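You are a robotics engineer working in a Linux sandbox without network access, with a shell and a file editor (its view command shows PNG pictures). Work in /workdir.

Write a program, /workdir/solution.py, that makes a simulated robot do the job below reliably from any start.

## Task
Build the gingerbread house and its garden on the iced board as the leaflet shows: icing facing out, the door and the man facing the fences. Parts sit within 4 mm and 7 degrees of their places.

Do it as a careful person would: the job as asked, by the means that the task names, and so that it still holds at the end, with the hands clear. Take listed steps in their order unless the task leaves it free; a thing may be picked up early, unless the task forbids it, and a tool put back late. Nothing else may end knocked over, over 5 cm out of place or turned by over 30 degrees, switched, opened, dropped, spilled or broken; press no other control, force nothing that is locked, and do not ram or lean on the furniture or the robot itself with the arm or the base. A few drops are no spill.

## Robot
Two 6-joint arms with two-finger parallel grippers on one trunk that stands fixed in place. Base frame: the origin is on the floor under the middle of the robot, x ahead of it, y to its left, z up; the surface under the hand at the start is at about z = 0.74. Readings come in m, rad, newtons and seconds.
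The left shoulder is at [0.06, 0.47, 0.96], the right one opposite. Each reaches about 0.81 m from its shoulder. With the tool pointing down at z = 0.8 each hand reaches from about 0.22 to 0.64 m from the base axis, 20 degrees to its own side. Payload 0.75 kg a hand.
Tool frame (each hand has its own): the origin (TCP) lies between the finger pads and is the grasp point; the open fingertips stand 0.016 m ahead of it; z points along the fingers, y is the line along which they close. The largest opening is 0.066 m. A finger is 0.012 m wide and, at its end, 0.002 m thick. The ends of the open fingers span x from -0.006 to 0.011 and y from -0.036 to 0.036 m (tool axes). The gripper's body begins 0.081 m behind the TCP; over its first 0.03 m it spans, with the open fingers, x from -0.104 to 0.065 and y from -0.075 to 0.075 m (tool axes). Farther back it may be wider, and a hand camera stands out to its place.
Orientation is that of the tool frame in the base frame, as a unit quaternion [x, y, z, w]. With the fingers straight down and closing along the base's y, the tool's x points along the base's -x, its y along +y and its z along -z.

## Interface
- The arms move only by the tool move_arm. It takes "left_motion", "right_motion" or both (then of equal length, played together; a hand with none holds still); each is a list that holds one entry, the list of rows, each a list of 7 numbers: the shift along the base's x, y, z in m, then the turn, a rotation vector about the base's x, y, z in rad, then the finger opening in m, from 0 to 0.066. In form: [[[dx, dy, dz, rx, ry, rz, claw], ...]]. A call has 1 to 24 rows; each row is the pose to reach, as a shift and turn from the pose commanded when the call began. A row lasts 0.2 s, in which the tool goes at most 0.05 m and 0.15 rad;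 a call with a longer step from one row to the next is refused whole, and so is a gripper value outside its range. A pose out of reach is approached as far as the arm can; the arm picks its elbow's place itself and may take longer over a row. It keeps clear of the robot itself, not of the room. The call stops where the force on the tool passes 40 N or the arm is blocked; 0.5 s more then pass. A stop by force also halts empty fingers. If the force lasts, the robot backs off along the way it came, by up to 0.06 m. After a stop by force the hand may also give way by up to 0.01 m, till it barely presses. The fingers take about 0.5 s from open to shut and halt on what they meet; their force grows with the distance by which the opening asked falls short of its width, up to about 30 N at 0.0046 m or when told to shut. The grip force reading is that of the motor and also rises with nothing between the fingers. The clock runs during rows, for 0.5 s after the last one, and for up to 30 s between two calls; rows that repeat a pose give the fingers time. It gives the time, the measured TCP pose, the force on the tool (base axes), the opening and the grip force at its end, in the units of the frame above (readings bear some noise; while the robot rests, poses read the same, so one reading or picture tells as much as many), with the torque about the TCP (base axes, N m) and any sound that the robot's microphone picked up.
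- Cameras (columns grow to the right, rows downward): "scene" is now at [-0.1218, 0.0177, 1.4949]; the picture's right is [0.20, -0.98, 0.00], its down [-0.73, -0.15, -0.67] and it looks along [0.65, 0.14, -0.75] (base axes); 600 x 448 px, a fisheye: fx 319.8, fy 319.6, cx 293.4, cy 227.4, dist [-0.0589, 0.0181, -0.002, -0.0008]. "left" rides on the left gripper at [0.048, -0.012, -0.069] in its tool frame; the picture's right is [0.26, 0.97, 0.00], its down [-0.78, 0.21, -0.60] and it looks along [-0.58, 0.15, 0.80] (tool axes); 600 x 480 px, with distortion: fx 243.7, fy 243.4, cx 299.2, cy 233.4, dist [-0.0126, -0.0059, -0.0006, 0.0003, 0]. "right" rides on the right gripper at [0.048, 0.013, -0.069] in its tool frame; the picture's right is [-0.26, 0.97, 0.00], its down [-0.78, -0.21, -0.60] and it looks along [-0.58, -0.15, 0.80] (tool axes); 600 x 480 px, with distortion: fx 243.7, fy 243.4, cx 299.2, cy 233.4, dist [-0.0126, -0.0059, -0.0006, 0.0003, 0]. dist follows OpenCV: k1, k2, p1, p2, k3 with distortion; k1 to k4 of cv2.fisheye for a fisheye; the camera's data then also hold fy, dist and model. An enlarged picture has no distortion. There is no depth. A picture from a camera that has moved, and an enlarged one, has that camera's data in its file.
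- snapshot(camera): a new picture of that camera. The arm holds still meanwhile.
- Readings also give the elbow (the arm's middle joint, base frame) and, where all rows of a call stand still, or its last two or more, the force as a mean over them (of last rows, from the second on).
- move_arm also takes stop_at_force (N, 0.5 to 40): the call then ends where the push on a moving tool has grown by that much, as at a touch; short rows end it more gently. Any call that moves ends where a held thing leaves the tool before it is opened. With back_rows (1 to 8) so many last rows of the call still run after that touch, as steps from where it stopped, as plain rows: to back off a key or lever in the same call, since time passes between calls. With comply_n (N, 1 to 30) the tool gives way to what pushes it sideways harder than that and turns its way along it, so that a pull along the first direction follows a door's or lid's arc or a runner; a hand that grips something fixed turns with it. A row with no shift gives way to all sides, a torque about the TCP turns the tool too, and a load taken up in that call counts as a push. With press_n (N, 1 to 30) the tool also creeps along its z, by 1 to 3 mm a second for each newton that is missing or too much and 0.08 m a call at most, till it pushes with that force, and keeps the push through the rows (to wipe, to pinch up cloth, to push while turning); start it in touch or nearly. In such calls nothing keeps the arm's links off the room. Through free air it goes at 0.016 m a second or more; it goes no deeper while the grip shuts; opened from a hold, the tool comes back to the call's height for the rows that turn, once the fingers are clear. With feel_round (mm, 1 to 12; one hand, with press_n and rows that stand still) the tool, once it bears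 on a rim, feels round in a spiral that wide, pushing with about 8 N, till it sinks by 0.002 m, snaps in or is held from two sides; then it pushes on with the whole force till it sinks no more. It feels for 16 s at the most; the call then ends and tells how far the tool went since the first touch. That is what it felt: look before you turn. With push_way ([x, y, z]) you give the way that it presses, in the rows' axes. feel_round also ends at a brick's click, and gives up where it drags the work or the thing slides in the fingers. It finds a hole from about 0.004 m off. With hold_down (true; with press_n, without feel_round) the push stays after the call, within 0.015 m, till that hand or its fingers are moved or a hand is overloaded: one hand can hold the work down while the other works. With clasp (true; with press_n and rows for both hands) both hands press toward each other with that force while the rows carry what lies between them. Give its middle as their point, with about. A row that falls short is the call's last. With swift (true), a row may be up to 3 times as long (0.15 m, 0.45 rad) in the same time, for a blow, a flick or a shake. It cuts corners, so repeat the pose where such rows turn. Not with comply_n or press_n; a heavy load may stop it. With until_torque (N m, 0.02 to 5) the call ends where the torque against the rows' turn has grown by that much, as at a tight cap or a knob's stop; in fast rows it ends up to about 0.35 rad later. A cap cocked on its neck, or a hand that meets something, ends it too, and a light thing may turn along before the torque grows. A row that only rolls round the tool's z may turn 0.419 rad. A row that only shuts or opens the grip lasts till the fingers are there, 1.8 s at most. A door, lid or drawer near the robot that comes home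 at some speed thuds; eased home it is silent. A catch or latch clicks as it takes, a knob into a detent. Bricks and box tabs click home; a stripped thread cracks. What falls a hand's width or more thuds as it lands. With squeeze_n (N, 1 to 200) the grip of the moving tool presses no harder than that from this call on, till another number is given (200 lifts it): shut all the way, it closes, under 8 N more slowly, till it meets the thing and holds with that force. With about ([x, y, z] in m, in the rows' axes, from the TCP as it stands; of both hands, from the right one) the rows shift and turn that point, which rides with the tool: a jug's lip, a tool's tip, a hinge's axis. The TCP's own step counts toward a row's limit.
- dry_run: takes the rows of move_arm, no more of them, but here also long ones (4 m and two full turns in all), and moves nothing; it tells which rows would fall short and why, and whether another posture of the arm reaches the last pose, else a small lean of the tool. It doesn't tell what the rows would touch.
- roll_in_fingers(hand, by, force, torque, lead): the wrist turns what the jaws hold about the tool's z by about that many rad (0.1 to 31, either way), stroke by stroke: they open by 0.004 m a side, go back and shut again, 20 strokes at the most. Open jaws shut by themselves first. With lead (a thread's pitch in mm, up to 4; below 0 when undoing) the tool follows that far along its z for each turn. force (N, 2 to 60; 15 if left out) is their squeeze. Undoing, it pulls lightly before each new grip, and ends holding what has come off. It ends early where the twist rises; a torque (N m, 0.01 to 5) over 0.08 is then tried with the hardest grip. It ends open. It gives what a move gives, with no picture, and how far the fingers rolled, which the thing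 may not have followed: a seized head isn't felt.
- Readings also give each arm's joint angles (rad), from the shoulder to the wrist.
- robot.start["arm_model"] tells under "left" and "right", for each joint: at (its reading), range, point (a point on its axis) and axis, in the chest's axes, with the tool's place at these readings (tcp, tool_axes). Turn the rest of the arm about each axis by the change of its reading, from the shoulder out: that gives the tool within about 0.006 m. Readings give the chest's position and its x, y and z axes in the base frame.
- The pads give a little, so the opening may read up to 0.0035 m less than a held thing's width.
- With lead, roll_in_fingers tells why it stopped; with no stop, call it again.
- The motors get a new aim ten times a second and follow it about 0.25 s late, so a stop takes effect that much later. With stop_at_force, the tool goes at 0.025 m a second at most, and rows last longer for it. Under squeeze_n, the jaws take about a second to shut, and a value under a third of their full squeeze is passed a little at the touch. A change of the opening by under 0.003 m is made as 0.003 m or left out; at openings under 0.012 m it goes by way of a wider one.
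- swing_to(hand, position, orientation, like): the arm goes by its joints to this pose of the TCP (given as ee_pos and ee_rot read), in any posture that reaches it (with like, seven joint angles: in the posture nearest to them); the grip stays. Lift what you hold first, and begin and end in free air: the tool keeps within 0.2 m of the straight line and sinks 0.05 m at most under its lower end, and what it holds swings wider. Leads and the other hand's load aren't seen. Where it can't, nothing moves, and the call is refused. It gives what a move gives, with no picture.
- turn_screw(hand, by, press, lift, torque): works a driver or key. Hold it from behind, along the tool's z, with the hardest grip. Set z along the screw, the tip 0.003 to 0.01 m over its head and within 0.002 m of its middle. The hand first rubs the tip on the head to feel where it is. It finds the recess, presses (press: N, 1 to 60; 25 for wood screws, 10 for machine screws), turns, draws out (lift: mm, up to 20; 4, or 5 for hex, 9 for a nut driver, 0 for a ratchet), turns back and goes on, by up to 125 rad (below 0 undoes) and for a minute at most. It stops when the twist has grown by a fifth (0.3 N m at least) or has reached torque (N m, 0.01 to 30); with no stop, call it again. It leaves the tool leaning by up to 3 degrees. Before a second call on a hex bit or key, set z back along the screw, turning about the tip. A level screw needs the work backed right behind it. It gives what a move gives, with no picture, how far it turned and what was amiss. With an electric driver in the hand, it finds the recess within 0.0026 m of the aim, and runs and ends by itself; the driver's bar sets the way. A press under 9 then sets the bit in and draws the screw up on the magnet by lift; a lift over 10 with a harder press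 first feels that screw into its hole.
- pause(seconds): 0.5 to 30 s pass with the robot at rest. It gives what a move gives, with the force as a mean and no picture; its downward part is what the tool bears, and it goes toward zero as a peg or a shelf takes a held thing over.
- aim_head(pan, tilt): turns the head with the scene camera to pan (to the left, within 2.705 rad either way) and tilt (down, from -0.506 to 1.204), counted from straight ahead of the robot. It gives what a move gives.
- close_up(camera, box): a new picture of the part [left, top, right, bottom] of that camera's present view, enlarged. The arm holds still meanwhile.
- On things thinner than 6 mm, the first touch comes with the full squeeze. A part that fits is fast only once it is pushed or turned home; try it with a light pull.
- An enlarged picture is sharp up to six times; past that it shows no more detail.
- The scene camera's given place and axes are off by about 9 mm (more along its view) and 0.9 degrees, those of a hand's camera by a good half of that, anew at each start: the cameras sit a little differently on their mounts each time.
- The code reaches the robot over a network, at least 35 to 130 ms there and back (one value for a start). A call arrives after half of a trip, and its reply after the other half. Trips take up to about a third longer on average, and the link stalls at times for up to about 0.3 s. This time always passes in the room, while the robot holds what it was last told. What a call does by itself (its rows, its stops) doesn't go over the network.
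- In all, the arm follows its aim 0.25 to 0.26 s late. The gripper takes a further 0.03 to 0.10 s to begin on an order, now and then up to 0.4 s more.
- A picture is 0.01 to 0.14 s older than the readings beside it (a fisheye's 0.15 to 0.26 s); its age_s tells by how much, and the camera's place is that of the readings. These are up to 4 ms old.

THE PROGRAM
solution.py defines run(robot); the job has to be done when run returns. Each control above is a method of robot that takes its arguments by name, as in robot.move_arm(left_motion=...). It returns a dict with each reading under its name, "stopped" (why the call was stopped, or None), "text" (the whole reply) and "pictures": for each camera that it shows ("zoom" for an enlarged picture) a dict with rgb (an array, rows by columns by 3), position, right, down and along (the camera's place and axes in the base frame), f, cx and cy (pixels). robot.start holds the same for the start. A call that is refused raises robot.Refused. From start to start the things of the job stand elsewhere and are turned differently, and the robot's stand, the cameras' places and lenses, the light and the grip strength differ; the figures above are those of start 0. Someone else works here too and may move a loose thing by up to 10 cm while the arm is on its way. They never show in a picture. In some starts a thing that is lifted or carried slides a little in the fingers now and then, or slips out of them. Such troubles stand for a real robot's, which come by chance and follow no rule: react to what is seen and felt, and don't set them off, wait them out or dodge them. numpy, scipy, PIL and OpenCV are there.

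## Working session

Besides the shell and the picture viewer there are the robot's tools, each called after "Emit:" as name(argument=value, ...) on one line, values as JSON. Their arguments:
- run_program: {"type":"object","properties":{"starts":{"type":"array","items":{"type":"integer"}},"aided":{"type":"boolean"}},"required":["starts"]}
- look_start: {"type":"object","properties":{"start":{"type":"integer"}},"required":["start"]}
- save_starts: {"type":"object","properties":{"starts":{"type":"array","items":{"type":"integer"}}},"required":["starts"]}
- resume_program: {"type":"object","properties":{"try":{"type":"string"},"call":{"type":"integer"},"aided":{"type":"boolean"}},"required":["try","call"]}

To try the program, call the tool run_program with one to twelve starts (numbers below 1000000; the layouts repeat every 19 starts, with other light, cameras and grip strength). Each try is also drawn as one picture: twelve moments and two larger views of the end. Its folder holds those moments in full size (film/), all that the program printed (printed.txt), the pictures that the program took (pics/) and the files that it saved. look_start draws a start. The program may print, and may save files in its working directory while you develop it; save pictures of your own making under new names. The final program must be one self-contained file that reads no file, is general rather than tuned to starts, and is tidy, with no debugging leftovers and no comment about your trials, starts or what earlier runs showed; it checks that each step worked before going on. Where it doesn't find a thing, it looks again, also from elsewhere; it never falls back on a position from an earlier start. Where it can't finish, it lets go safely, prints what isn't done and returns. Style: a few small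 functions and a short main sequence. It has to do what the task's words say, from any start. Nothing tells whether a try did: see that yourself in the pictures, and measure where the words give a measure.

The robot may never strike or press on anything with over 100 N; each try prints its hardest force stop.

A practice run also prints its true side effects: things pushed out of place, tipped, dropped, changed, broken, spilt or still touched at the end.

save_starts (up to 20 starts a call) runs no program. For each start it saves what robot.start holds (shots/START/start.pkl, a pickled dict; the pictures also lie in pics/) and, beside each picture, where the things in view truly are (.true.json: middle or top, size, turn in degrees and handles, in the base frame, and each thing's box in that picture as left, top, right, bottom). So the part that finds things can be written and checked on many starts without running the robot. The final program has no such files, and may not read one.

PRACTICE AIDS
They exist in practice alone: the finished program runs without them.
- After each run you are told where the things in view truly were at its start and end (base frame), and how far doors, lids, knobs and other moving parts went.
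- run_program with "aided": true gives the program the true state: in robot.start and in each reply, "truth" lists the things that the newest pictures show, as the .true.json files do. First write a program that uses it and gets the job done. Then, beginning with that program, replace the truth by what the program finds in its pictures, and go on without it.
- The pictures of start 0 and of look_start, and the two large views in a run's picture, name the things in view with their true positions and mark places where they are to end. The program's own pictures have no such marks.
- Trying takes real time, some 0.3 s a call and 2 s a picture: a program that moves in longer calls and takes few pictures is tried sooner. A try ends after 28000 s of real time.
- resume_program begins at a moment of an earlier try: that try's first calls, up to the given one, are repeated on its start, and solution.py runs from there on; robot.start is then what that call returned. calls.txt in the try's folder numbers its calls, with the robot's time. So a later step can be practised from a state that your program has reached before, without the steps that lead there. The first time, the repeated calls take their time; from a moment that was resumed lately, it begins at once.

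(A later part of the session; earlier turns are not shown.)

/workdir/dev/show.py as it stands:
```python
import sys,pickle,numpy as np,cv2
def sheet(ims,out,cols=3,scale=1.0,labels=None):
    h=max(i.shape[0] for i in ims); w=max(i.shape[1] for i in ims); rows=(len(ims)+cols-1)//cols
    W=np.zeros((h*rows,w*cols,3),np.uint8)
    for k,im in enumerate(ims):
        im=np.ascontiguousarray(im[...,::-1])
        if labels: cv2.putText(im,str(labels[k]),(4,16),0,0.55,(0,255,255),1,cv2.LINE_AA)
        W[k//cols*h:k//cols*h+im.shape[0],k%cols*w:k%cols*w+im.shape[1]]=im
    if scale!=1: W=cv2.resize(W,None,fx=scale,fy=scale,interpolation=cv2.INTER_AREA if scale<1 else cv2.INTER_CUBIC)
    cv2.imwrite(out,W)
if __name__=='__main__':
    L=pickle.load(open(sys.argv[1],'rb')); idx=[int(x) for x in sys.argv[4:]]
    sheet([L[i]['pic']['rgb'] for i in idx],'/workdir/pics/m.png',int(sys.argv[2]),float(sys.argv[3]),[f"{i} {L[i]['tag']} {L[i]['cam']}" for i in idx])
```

```bash
cd /workdir; head -50 lay.txt; ls shots/0 shots/0/pics start0/pics; cat start0/pics/000_scene.json | head -40
```

```text
START 0 [0.204, 0.843] [0.2715, 0.1003, 1.069] [0.4188, -0.2503, 1.0059] [-0.1218  0.0177  1.4949] 319.8 [-0.0001, -0.0002, 0.9603] [0.06, 0.47, 0.0]
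   biscuit tree               [0.613, -0.426, 0.793] [0.05, 0.008, 0.084] -98.0 0 [0.751, 0.835] {}
   biscuit tree               [0.625, -0.343, 0.793] [0.05, 0.008, 0.084] -98.0 0 [0.751, 0.835] {}
   candy stick                [0.57, -0.519, 0.758] [0.013, 0.013, 0.126] -94.0 90 [0.752, 0.765] {}
   gingerbread door gable     [0.552, 0.199, 0.812] [0.11, 0.01, 0.121] -85.0 0 [0.751, 0.872] {}
   gingerbread man            [0.535, -0.372, 0.786] [0.046, 0.008, 0.069] -98.0 0 [0.751, 0.82] {}
   gingerbread roof           [0.405, 0.412, 0.754] [0.095, 0.132, 0.028] -114.0 0 [0.74, 0.768] {}
   gingerbread roof           [0.749, 0.36, 0.754] [0.095, 0.132, 0.028] 51.0 0 [0.74, 0.768] {}
   gingerbread side wall      [0.413, 0.187, 0.783] [0.082, 0.008, 0.063] -85.0 0 [0.751, 0.814] {}
   gingerbread side wall      [0.483, 0.193, 0.783] [0.082, 0.008, 0.063] -85.0 0 [0.751, 0.814] {}
   gingerbread window gable   [0.623, 0.206, 0.812] [0.11, 0.008, 0.121] -85.0 0 [0.751, 0.872] {}
   iced board                 [0.498, -0.078, 0.756] [0.3, 0.224, 0.032] -90.0 0 [0.74, 0.771] {}
   red lollipop               [0.799, -0.422, 0.748] [0.024, 0.024, 0.075] 64.0 81 [0.728, 0.769] {}
   trimmings stand            [0.535, -0.372, 0.754] [0.176, 0.22, 0.028] -98.0 0 [0.74, 0.767] {}
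   wafer fence                [0.445, -0.402, 0.772] [0.056, 0.008, 0.042] -98.0 0 [0.751, 0.793] {}
   wafer fence                [0.457, -0.319, 0.772] [0.056, 0.008, 0.042] -98.0 0 [0.751, 0.793] {}
   yellow lollipop            [0.498, -0.486, 0.748] [0.024, 0.024, 0.075] 122.0 81 [0.725, 0.771] {}
START 1 [-0.438, 1.018] [0.337, 0.1046, 1.0] [0.3242, -0.1395, 1.055] [-0.1389 -0.0319  1.4807] 319.8 [0.0001, 0.0001, 0.9603] [0.06, 0.47, 0.0]
   biscuit tree               [0.548, -0.275, 0.793] [0.05, 0.008, 0.084] -87.0 0 [0.751, 0.835] {}
   biscuit tree               [0.553, -0.359, 0.793] [0.05, 0.008, 0.084] -87.0 0 [0.751, 0.835] {}
   candy stick                [0.339, -0.486, 0.758] [0.013, 0.013, 0.126] -57.0 90 [0.752, 0.765] {}
   gingerbread door gable     [0.51, 0.219, 0.812] [0.11, 0.01, 0.121] -94.0 0 [0.751, 0.872] {}
   gingerbread man            [0.466, -0.322, 0.786] [0.046, 0.008, 0.069] -87.0 0 [0.751, 0.82] {}
   gingerbread roof           [0.382, 0.356, 0.754] [0.095, 0.132, 0.028] -90.0 0 [0.74, 0.768] {}
   gingerbread roof           [0.675, 0.341, 0.754] [0.095, 0.132, 0.028] 69.0 0 [0.74, 0.768] {}
   gingerbread side wall      [0.371, 0.23, 0.783] [0.082, 0.008, 0.063] -94.0 0 [0.751, 0.814] {}
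   gingerbread side wall      [0.441, 0.225, 0.783] [0.082, 0.008, 0.063] -94.0 0 [0.751, 0.814] {}
   gingerbread window gable   [0.581, 0.214, 0.812] [0.11, 0.008, 0.121] -94.0 0 [0.751, 0.872] {}
   iced board                 [0.462, -0.042, 0.756] [0.3, 0.224, 0.032] -90.0 0 [0.74, 0.771] {}
   red lollipop               [0.606, -0.315, 0.748] [0.024, 0.024, 0.075] 12.0 81 [0.726, 0.771] {}
   wafer fence                [0.379, -0.284, 0.772] [0.056, 0.008, 0.042] -87.0 0 [0.751, 0.793] {}
   wafer fence                [0.383, -0.368, 0.772] [0.056, 0.008, 0.042] -87.0 0 [0.751, 0.793] {}
   wall stand                 [0.476, 0.222, 0.751] [0.132, 0.25, 0.023] -94.0 0 [0.74, 0.762] {}
   yellow lollipop            [0.57, -0.458, 0.748] [0.024, 0.024, 0.075] 170.0 81 [0.725, 0.771] {}
START 2 [-0.384, 1.201] [0.3518, 0.001, 0.9518] [0.4095, -0.3946, 0.9983] [-0.1509 -0.0227  1.4683] 319.8 [0.0001, 0.0, 0.9601] [0.06, 0.47, 0.0]
   biscuit tree               [0.517, -0.462, 0.793] [0.05, 0.008, 0.084] -90.0 0 [0.751, 0.835] {}
   biscuit tree               [0.517, -0.378, 0.793] [0.05, 0.008, 0.084] -90.0 0 [0.751, 0.835] {}
   candy stick                [0.366, -0.591, 0.758] [0.013, 0.013, 0.126] -91.0 90 [0.752, 0.765] {}
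   gingerbread door gable     [0.486, 0.11, 0.812] [0.11, 0.01, 0.121] -92.0 0 [0.751, 0.872] {}
   gingerbread man            [0.432, -0.42, 0.786] [0.046, 0.008, 0.069] -90.0 0 [0.751, 0.82] {}
   gingerbread roof           [0.352, 0.342, 0.754] [0.095, 0.132, 0.028] -90.0 0 [0.74, 0.768] {}
   gingerbread roof           [0.715, 0.247, 0.754] [0.095, 0.132, 0.028] 126.0 0 [0.74, 0.768] {}
   gingerbread side wall      [0.347, 0.114, 0.783] [0.082, 0.008, 0.063] -92.0 0 [0.751, 0.814] {}
   gingerbread side wall      [0.417, 0.112, 0.783] [0.082, 0.008, 0.063] -92.0 0 [0.751, 0.814] {}
   gingerbread window gable   [0.557, 0.108, 0.812] [0.11, 0.008, 0.121] -92.0 0 [0.751, 0.872] {}
   iced board                 [0.427, -0.148, 0.756] [0.3, 0.224, 0.032] -90.0 0 [0.74, 0.771] {}
   red lollipop               [0.313, -0.67, 0.748] [0.024, 0.024, 0.075] 20.0 81 [0.727, 0.769] {}
   wafer fence                [0.347, -0.462, 0.772] [0.056, 0.008, 0.042] -90.0 0 [0.751, 0.793] {}
   wafer fence                [0.347, -0.378, 0.772] [0.056, 0.008, 0.042] -90.0 0 [0.751, 0.793] {}
   wall stand                 [0.452, 0.111, 0.751] [0.132, 0.25, 0.023] -92.0 0 [0.74, 0.762] {}
shots/0:
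pics
start.pkl

shots/0/pics:
000_left.json
000_left.png
000_left.true.json
000_right.json
000_right.png
000_right.true.json
000_scene.json
000_scene.png
000_scene.true.json

start0/pics:
000_left.json
000_left.png
000_right.json
000_right.png
000_scene.json
000_scene.png
{"position": [-0.1218, 0.0177, 1.4949], "right": [0.2036, -0.979, 0.0], "down": [-0.7311, -0.1521, -0.6651], "along": [0.6512, 0.1354, -0.7468], "f": 319.8, "cx": 293.4, "cy": 227.4, "fy": 319.6, "dist": [-0.0589, 0.0181, -0.002, -0.0008], "model": "fisheye", "age_s": 0.203}
```

View /workdir/start0/pics/000_scene.png

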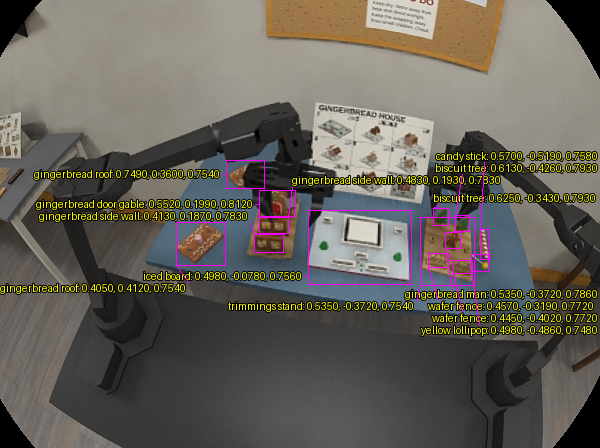

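```bash
cd /workdir; ls runs/003_start0/pics runs/004_start19/pics runs/005_start18/pics | head -150; grep -E "START|lollipop|candy|roof|board" lay.txt | cut -c1-110 | awk '{$1=$1};1' | sed 's/gingerbread //; s/\[0.024, 0.024, 0.075\]//; s/\[0.095, 0.132, 0.028\]//; s/\[0.013, 0.013, 0.126\]//; s/\[0.3, 0.224, 0.032\]//' | cut -c1-60
```

```text
runs/003_start0/pics:
000_left.json
000_left.png
000_right.json
000_right.png
000_scene.json
000_scene.png
003_scene.json
003_scene.png
004_zoom.json
004_zoom.png
005_zoom.json
005_zoom.png
006_zoom.json
006_zoom.png
007_zoom.json
007_zoom.png
008_zoom.json
008_zoom.png
009_zoom.json
009_zoom.png
010_zoom.json
010_zoom.png
011_zoom.json
011_zoom.png
012_zoom.json
012_zoom.png
013_zoom.json
013_zoom.png
014_zoom.json
014_zoom.png
015_zoom.json
015_zoom.png
016_zoom.json
016_zoom.png
017_zoom.json
017_zoom.png

runs/004_start19/pics:
000_left.json
000_left.png
000_right.json
000_right.png
000_scene.json
000_scene.png
004_scene.json
004_scene.png
005_zoom.json
005_zoom.png
006_zoom.json
006_zoom.png
007_zoom.json
007_zoom.png
008_zoom.json
008_zoom.png
009_zoom.json
009_zoom.png
010_zoom.json
010_zoom.png
011_zoom.json
011_zoom.png

runs/005_start18/pics:
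000_left.json
000_left.png
000_right.json
000_right.png
000_scene.json
000_scene.png
005_scene.json
005_scene.png
006_zoom.json
006_zoom.png
007_zoom.json
007_zoom.png
008_zoom.json
008_zoom.png
009_zoom.json
009_zoom.png
010_zoom.json
010_zoom.png
011_zoom.json
011_zoom.png
013_zoom.json
013_zoom.png
016_zoom.json
016_zoom.png
018_zoom.json
018_zoom.png
021_zoom.json
021_zoom.png
023_zoom.json
023_zoom.png
024_zoom.json
024_zoom.png
027_zoom.json
027_zoom.png
029_zoom.json
029_zoom.png
032_zoom.json
032_zoom.png
034_zoom.json
034_zoom.png
037_zoom.json
037_zoom.png
039_zoom.json
039_zoom.png
042_zoom.json
042_zoom.png
046_zoom.json
046_zoom.png
052_zoom.json
052_zoom.png
054_zoom.json
054_zoom.png
056_zoom.json
056_zoom.png
059_zoom.json
059_zoom.png
060_zoom.json
060_zoom.png
062_zoom.json
062_zoom.png
065_zoom.json
065_zoom.png
067_zoom.json
067_zoom.png
070_zoom.json
070_zoom.png
START 0 [0.204, 0.843] [0.2715, 0.1003, 1.069] [0.4188, -0.2
candy stick [0.57, -0.519, 0.758]  -94.0 90 [0.752, 0.765] {
roof [0.405, 0.412, 0.754]  -114.0 0 [0.74, 0.768] {}
roof [0.749, 0.36, 0.754]  51.0 0 [0.74, 0.768] {}
iced board [0.498, -0.078, 0.756]  -90.0 0 [0.74, 0.771] {}
red lollipop [0.799, -0.422, 0.748]  64.0 81 [0.728, 0.769] 
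yellow lollipop [0.498, -0.486, 0.748]  122.0 81 [0.725, 0.7
START 1 [-0.438, 1.018] [0.337, 0.1046, 1.0] [0.3242, -0.139
candy stick [0.339, -0.486, 0.758]  -57.0 90 [0.752, 0.765] 
roof [0.382, 0.356, 0.754]  -90.0 0 [0.74, 0.768] {}
roof [0.675, 0.341, 0.754]  69.0 0 [0.74, 0.768] {}
iced board [0.462, -0.042, 0.756]  -90.0 0 [0.74, 0.771] {}
red lollipop [0.606, -0.315, 0.748]  12.0 81 [0.726, 0.771] 
yellow lollipop [0.57, -0.458, 0.748]  170.0 81 [0.725, 0.77
START 2 [-0.384, 1.201] [0.3518, 0.001, 0.9518] [0.4095, -0.
candy stick [0.366, -0.591, 0.758]  -91.0 90 [0.752, 0.765] 
roof [0.352, 0.342, 0.754]  -90.0 0 [0.74, 0.768] {}
roof [0.715, 0.247, 0.754]  126.0 0 [0.74, 0.768] {}
iced board [0.427, -0.148, 0.756]  -90.0 0 [0.74, 0.771] {}
red lollipop [0.313, -0.67, 0.748]  20.0 81 [0.727, 0.769] {
yellow lollipop [0.575, -0.637, 0.748]  -22.0 81 [0.727, 0.7
START 3 [-0.093, 0.635] [0.3185, 0.1524, 1.0562] [0.269, -0.
candy stick [0.505, -0.493, 0.758]  -105.0 90 [0.752, 0.765]
roof [0.361, 0.459, 0.754]  36.0 0 [0.74, 0.768] {}
roof [0.642, 0.375, 0.754]  -133.0 0 [0.74, 0.768] {}
iced board [0.462, -0.042, 0.756]  -90.0 0 [0.74, 0.771] {}
red lollipop [0.701, -0.452, 0.748]  15.0 81 [0.726, 0.77] {
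yellow lollipop [0.426, -0.468, 0.772]  -110.0 139 [0.733, 0
START 4 [-0.019, 0.796] [0.3758, 0.1808, 1.0058] [0.2767, -0
candy stick [0.459, -0.423, 0.758]  -90.0 90 [0.752, 0.765] 
roof [0.362, 0.487, 0.754]  167.0 0 [0.74, 0.768] {}
roof [0.676, 0.441, 0.754]  -155.0 0 [0.74, 0.768] {}
iced board [0.462, 0.028, 0.756]  -90.0 0 [0.74, 0.771] {}
red lollipop [0.391, -0.166, 0.758]  115.0 102 [0.736, 0.78]
yellow lollipop [0.367, -0.274, 0.772]  169.0 139 [0.733, 0.
START 5 [0.326, 0.595] [0.3678, 0.2504, 1.0835] [0.3391, -0.
candy stick [0.348, -0.414, 0.758]  -59.0 90 [0.752, 0.765] 
roof [0.369, 0.502, 0.754]  1.0 0 [0.74, 0.768] {}
roof [0.604, 0.493, 0.754]  166.0 0 [0.74, 0.768] {}
iced board [0.462, 0.028, 0.756]  -90.0 0 [0.74, 0.771] {}
red lollipop [0.337, -0.035, 0.748]  141.0 81 [0.727, 0.769]
yellow lollipop [0.353, -0.364, 0.757]  51.0 100 [0.736, 0.7
START 6 [-0.286, 0.836] [0.3195, 0.1515, 1.0538] [0.2663, -0
candy stick [0.444, -0.404, 0.758]  -87.0 90 [0.752, 0.765] 
roof [0.375, 0.443, 0.754]  -93.0 0 [0.74, 0.768] {}
roof [0.721, 0.474, 0.754]  91.0 0 [0.74, 0.768] {}
iced board [0.462, 0.028, 0.756]  -90.0 0 [0.74, 0.771] {}
red lollipop [0.544, -0.345, 0.753]  165.0 92 [0.736, 0.771]
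yellow lollipop [0.317, -0.382, 0.748]  -20.0 81 [0.726, 0.7
START 7 [0.211, 0.848] [0.2694, 0.1064, 1.067] [0.2696, -0.1
candy stick [0.564, -0.447, 0.758]  -103.0 90 [0.752, 0.765]
roof [0.426, 0.435, 0.754]  -95.0 0 [0.74, 0.768] {}
roof [0.756, 0.422, 0.754]  176.0 0 [0.74, 0.768] {}
iced board [0.498, -0.007, 0.756]  -90.0 0 [0.74, 0.771] {}
red lollipop [0.349, -0.207, 0.748]  16.0 81 [0.725, 0.771] 
yellow lollipop [0.497, -0.449, 0.759]  125.0 104 [0.734, 0.
START 8 [0.169, 0.883] [0.3307, 0.2557, 1.0466] [0.3461, -0.
candy stick [0.43, -0.418, 0.758]  -128.0 90 [0.752, 0.765] 
roof [0.338, 0.443, 0.754]  -121.0 0 [0.74, 0.768] {}
roof [0.5, 0.518, 0.754]  13.0 0 [0.74, 0.768] {}
iced board [0.392, 0.028, 0.756]  -90.0 0 [0.74, 0.771] {}
red lollipop [0.525, -0.063, 0.752]  28.0 90 [0.736, 0.769] 
yellow lollipop [0.211, -0.173, 0.748]  -180.0 81 [0.726, 0.
START 9 [-0.297, 1.148] [0.3142, 0.1617, 1.08] [0.3186, -0.1
candy stick [0.42, -0.474, 0.758]  -56.0 90 [0.752, 0.765] {
roof [0.418, 0.406, 0.754]  -31.0 0 [0.74, 0.768] {}
roof [0.771, 0.365, 0.754]  -11.0 0 [0.74, 0.768] {}
iced board [0.533, -0.042, 0.756]  -90.0 0 [0.74, 0.771] {}
red lollipop [0.436, -0.396, 0.754]  41.0 94 [0.738, 0.771] 
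yellow lollipop [0.483, -0.219, 0.748]  -86.0 81 [0.725, 0.7
START 10 [-0.112, 1.084] [0.3478, 0.0562, 0.9949] [0.4001, -
candy stick [0.469, -0.559, 0.758]  -102.0 90 [0.752, 0.765]
roof [0.396, 0.316, 0.754]  -90.0 0 [0.74, 0.768] {}
roof [0.677, 0.358, 0.754]  -106.0 0 [0.74, 0.768] {}
iced board [0.462, -0.113, 0.756]  -90.0 0 [0.74, 0.771] {}
red lollipop [0.33, -0.262, 0.748]  178.0 81 [0.727, 0.769] 
yellow lollipop [0.491, -0.71, 0.748]  20.0 81 [0.727, 0.77]
START 11 [0.311, 1.166] [0.3134, 0.1639, 1.0698] [0.3319, -0
candy stick [0.366, -0.396, 0.758]  -100.0 90 [0.752, 0.765]
roof [0.382, 0.547, 0.754]  -52.0 0 [0.74, 0.768] {}
roof [0.616, 0.484, 0.754]  158.0 0 [0.74, 0.768] {}
iced board [0.462, 0.028, 0.756]  -90.0 0 [0.74, 0.771] {}
red lollipop [0.666, -0.092, 0.748]  -7.0 81 [0.725, 0.771] 
yellow lollipop [0.638, -0.365, 0.752]  140.0 90 [0.737, 0.7
START 12 [-0.171, 1.201] [0.3466, 0.0612, 0.9824] [0.4743, -
candy stick [0.426, -0.572, 0.758]  -116.0 90 [0.752, 0.765]
roof [0.353, 0.386, 0.754]  -47.0 0 [0.74, 0.768] {}
roof [0.599, 0.341, 0.754]  -126.0 0 [0.74, 0.768] {}
iced board [0.392, -0.113, 0.756]  -90.0 0 [0.74, 0.771] {}
red lollipop [0.518, -0.166, 0.748]  -175.0 81 [0.729, 0.768
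yellow lollipop [0.519, -0.367, 0.753]  -137.0 92 [0.735, 0.
START 13 [0.379, 1.201] [0.3279, 0.1313, 1.0161] [0.331, -0.
candy stick [0.34, -0.431, 0.758]  -115.0 90 [0.752, 0.765] 
roof [0.347, 0.391, 0.754]  -90.0 0 [0.74, 0.768] {}
roof [0.565, 0.474, 0.754]  73.0 0 [0.74, 0.768] {}
iced board [0.427, -0.007, 0.756]  -90.0 0 [0.74, 0.771] {}
red lollipop [0.592, -0.409, 0.748]  136.0 81 [0.728, 0.768]
yellow lollipop [0.595, -0.19, 0.753]  145.0 92 [0.735, 0.77
START 14 [0.112, 0.806] [0.2746, 0.0877, 1.0714] [0.3586, -0
candy stick [0.433, -0.526, 0.758]  -86.0 90 [0.752, 0.765] 
roof [0.346, 0.371, 0.754]  -93.0 0 [0.74, 0.768] {}
roof [0.681, 0.364, 0.754]  -134.0 0 [0.74, 0.768] {}
iced board [0.462, -0.113, 0.756]  -90.0 0 [0.74, 0.771] {}
red lollipop [0.771, -0.345, 0.748]  71.0 81 [0.726, 0.771] 
yellow lollipop [0.646, -0.66, 0.748]  21.0 81 [0.727, 0.77]
START 15 [0.284, 0.965] [0.3307, 0.1238, 1.0245] [0.3527, -0
candy stick [0.433, -0.516, 0.758]  -100.0 90 [0.752, 0.765]
roof [0.347, 0.32, 0.754]  -90.0 0 [0.74, 0.768] {}
roof [0.681, 0.361, 0.754]  69.0 0 [0.74, 0.768] {}
iced board [0.427, -0.078, 0.756]  -90.0 0 [0.74, 0.771] {}
red lollipop [0.731, -0.502, 0.748]  22.0 81 [0.728, 0.769] 
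yellow lollipop [0.38, -0.685, 0.752]  27.0 90 [0.735, 0.769
START 16 [0.223, 1.108] [0.3071, 0.1758, 1.0647] [0.3267, -0
candy stick [0.386, -0.415, 0.758]  -103.0 90 [0.752, 0.765]
roof [0.32, 0.533, 0.754]  -97.0 0 [0.74, 0.768] {}
roof [0.595, 0.447, 0.754]  119.0 0 [0.74, 0.768] {}
iced board [0.392, 0.028, 0.756]  -90.0 0 [0.74, 0.771] {}
red lollipop [0.588, -0.157, 0.748]  156.0 81 [0.73, 0.767] 
yellow lollipop [0.704, -0.34, 0.748]  65.0 81 [0.727, 0.769
START 17 [0.024, 1.049] [0.3591, 0.2134, 1.0424] [0.2755, -0
candy stick [0.402, -0.397, 0.758]  -109.0 90 [0.752, 0.765]
roof [0.361, 0.487, 0.754]  54.0 0 [0.74, 0.768] {}
roof [0.542, 0.546, 0.754]  -173.0 0 [0.74, 0.768] {}
iced board [0.462, 0.028, 0.756]  -90.0 0 [0.74, 0.771] {}
red lollipop [0.329, -0.32, 0.755]  49.0 96 [0.735, 0.776] {
yellow lollipop [0.466, -0.35, 0.756]  2.0 97 [0.736, 0.776]
START 18 [0.461, 0.834] [0.3636, 0.2053, 0.9998] [0.28, -0.0
candy stick [0.552, -0.375, 0.758]  -82.0 90 [0.752, 0.765] 
roof [0.307, 0.509, 0.754]  115.0 0 [0.74, 0.768] {}
roof [0.555, 0.554, 0.754]  172.0 0 [0.74, 0.768] {}
iced board [0.392, 0.028, 0.756]  -90.0 0 [0.74, 0.771] {}
red lollipop [0.285, -0.368, 0.748]  127.0 81 [0.73, 0.767] 
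yellow lollipop [0.62, -0.427, 0.748]  81.0 81 [0.726, 0.771
```

```bash
cd /workdir/dev; timeout 60 python3 -c "
from show import sheet
import cv2
ims=[cv2.imread(f'/workdir/runs/003_start0/pics/{k:03d}_zoom.png')[...,::-1] for k in (4,5,6,7,8,9)]
sheet(ims,'/workdir/pics/m.png',3,1.0)
ims=[cv2.imread(f'/workdir/runs/005_start18/pics/{k:03d}_zoom.png')[...,::-1] for k in (6,7,8,9,10,11,13,16,18,21,23,24)]
sheet(ims,'/workdir/pics/m2.png',4,0.8)
"
```

```text
(no output)
```

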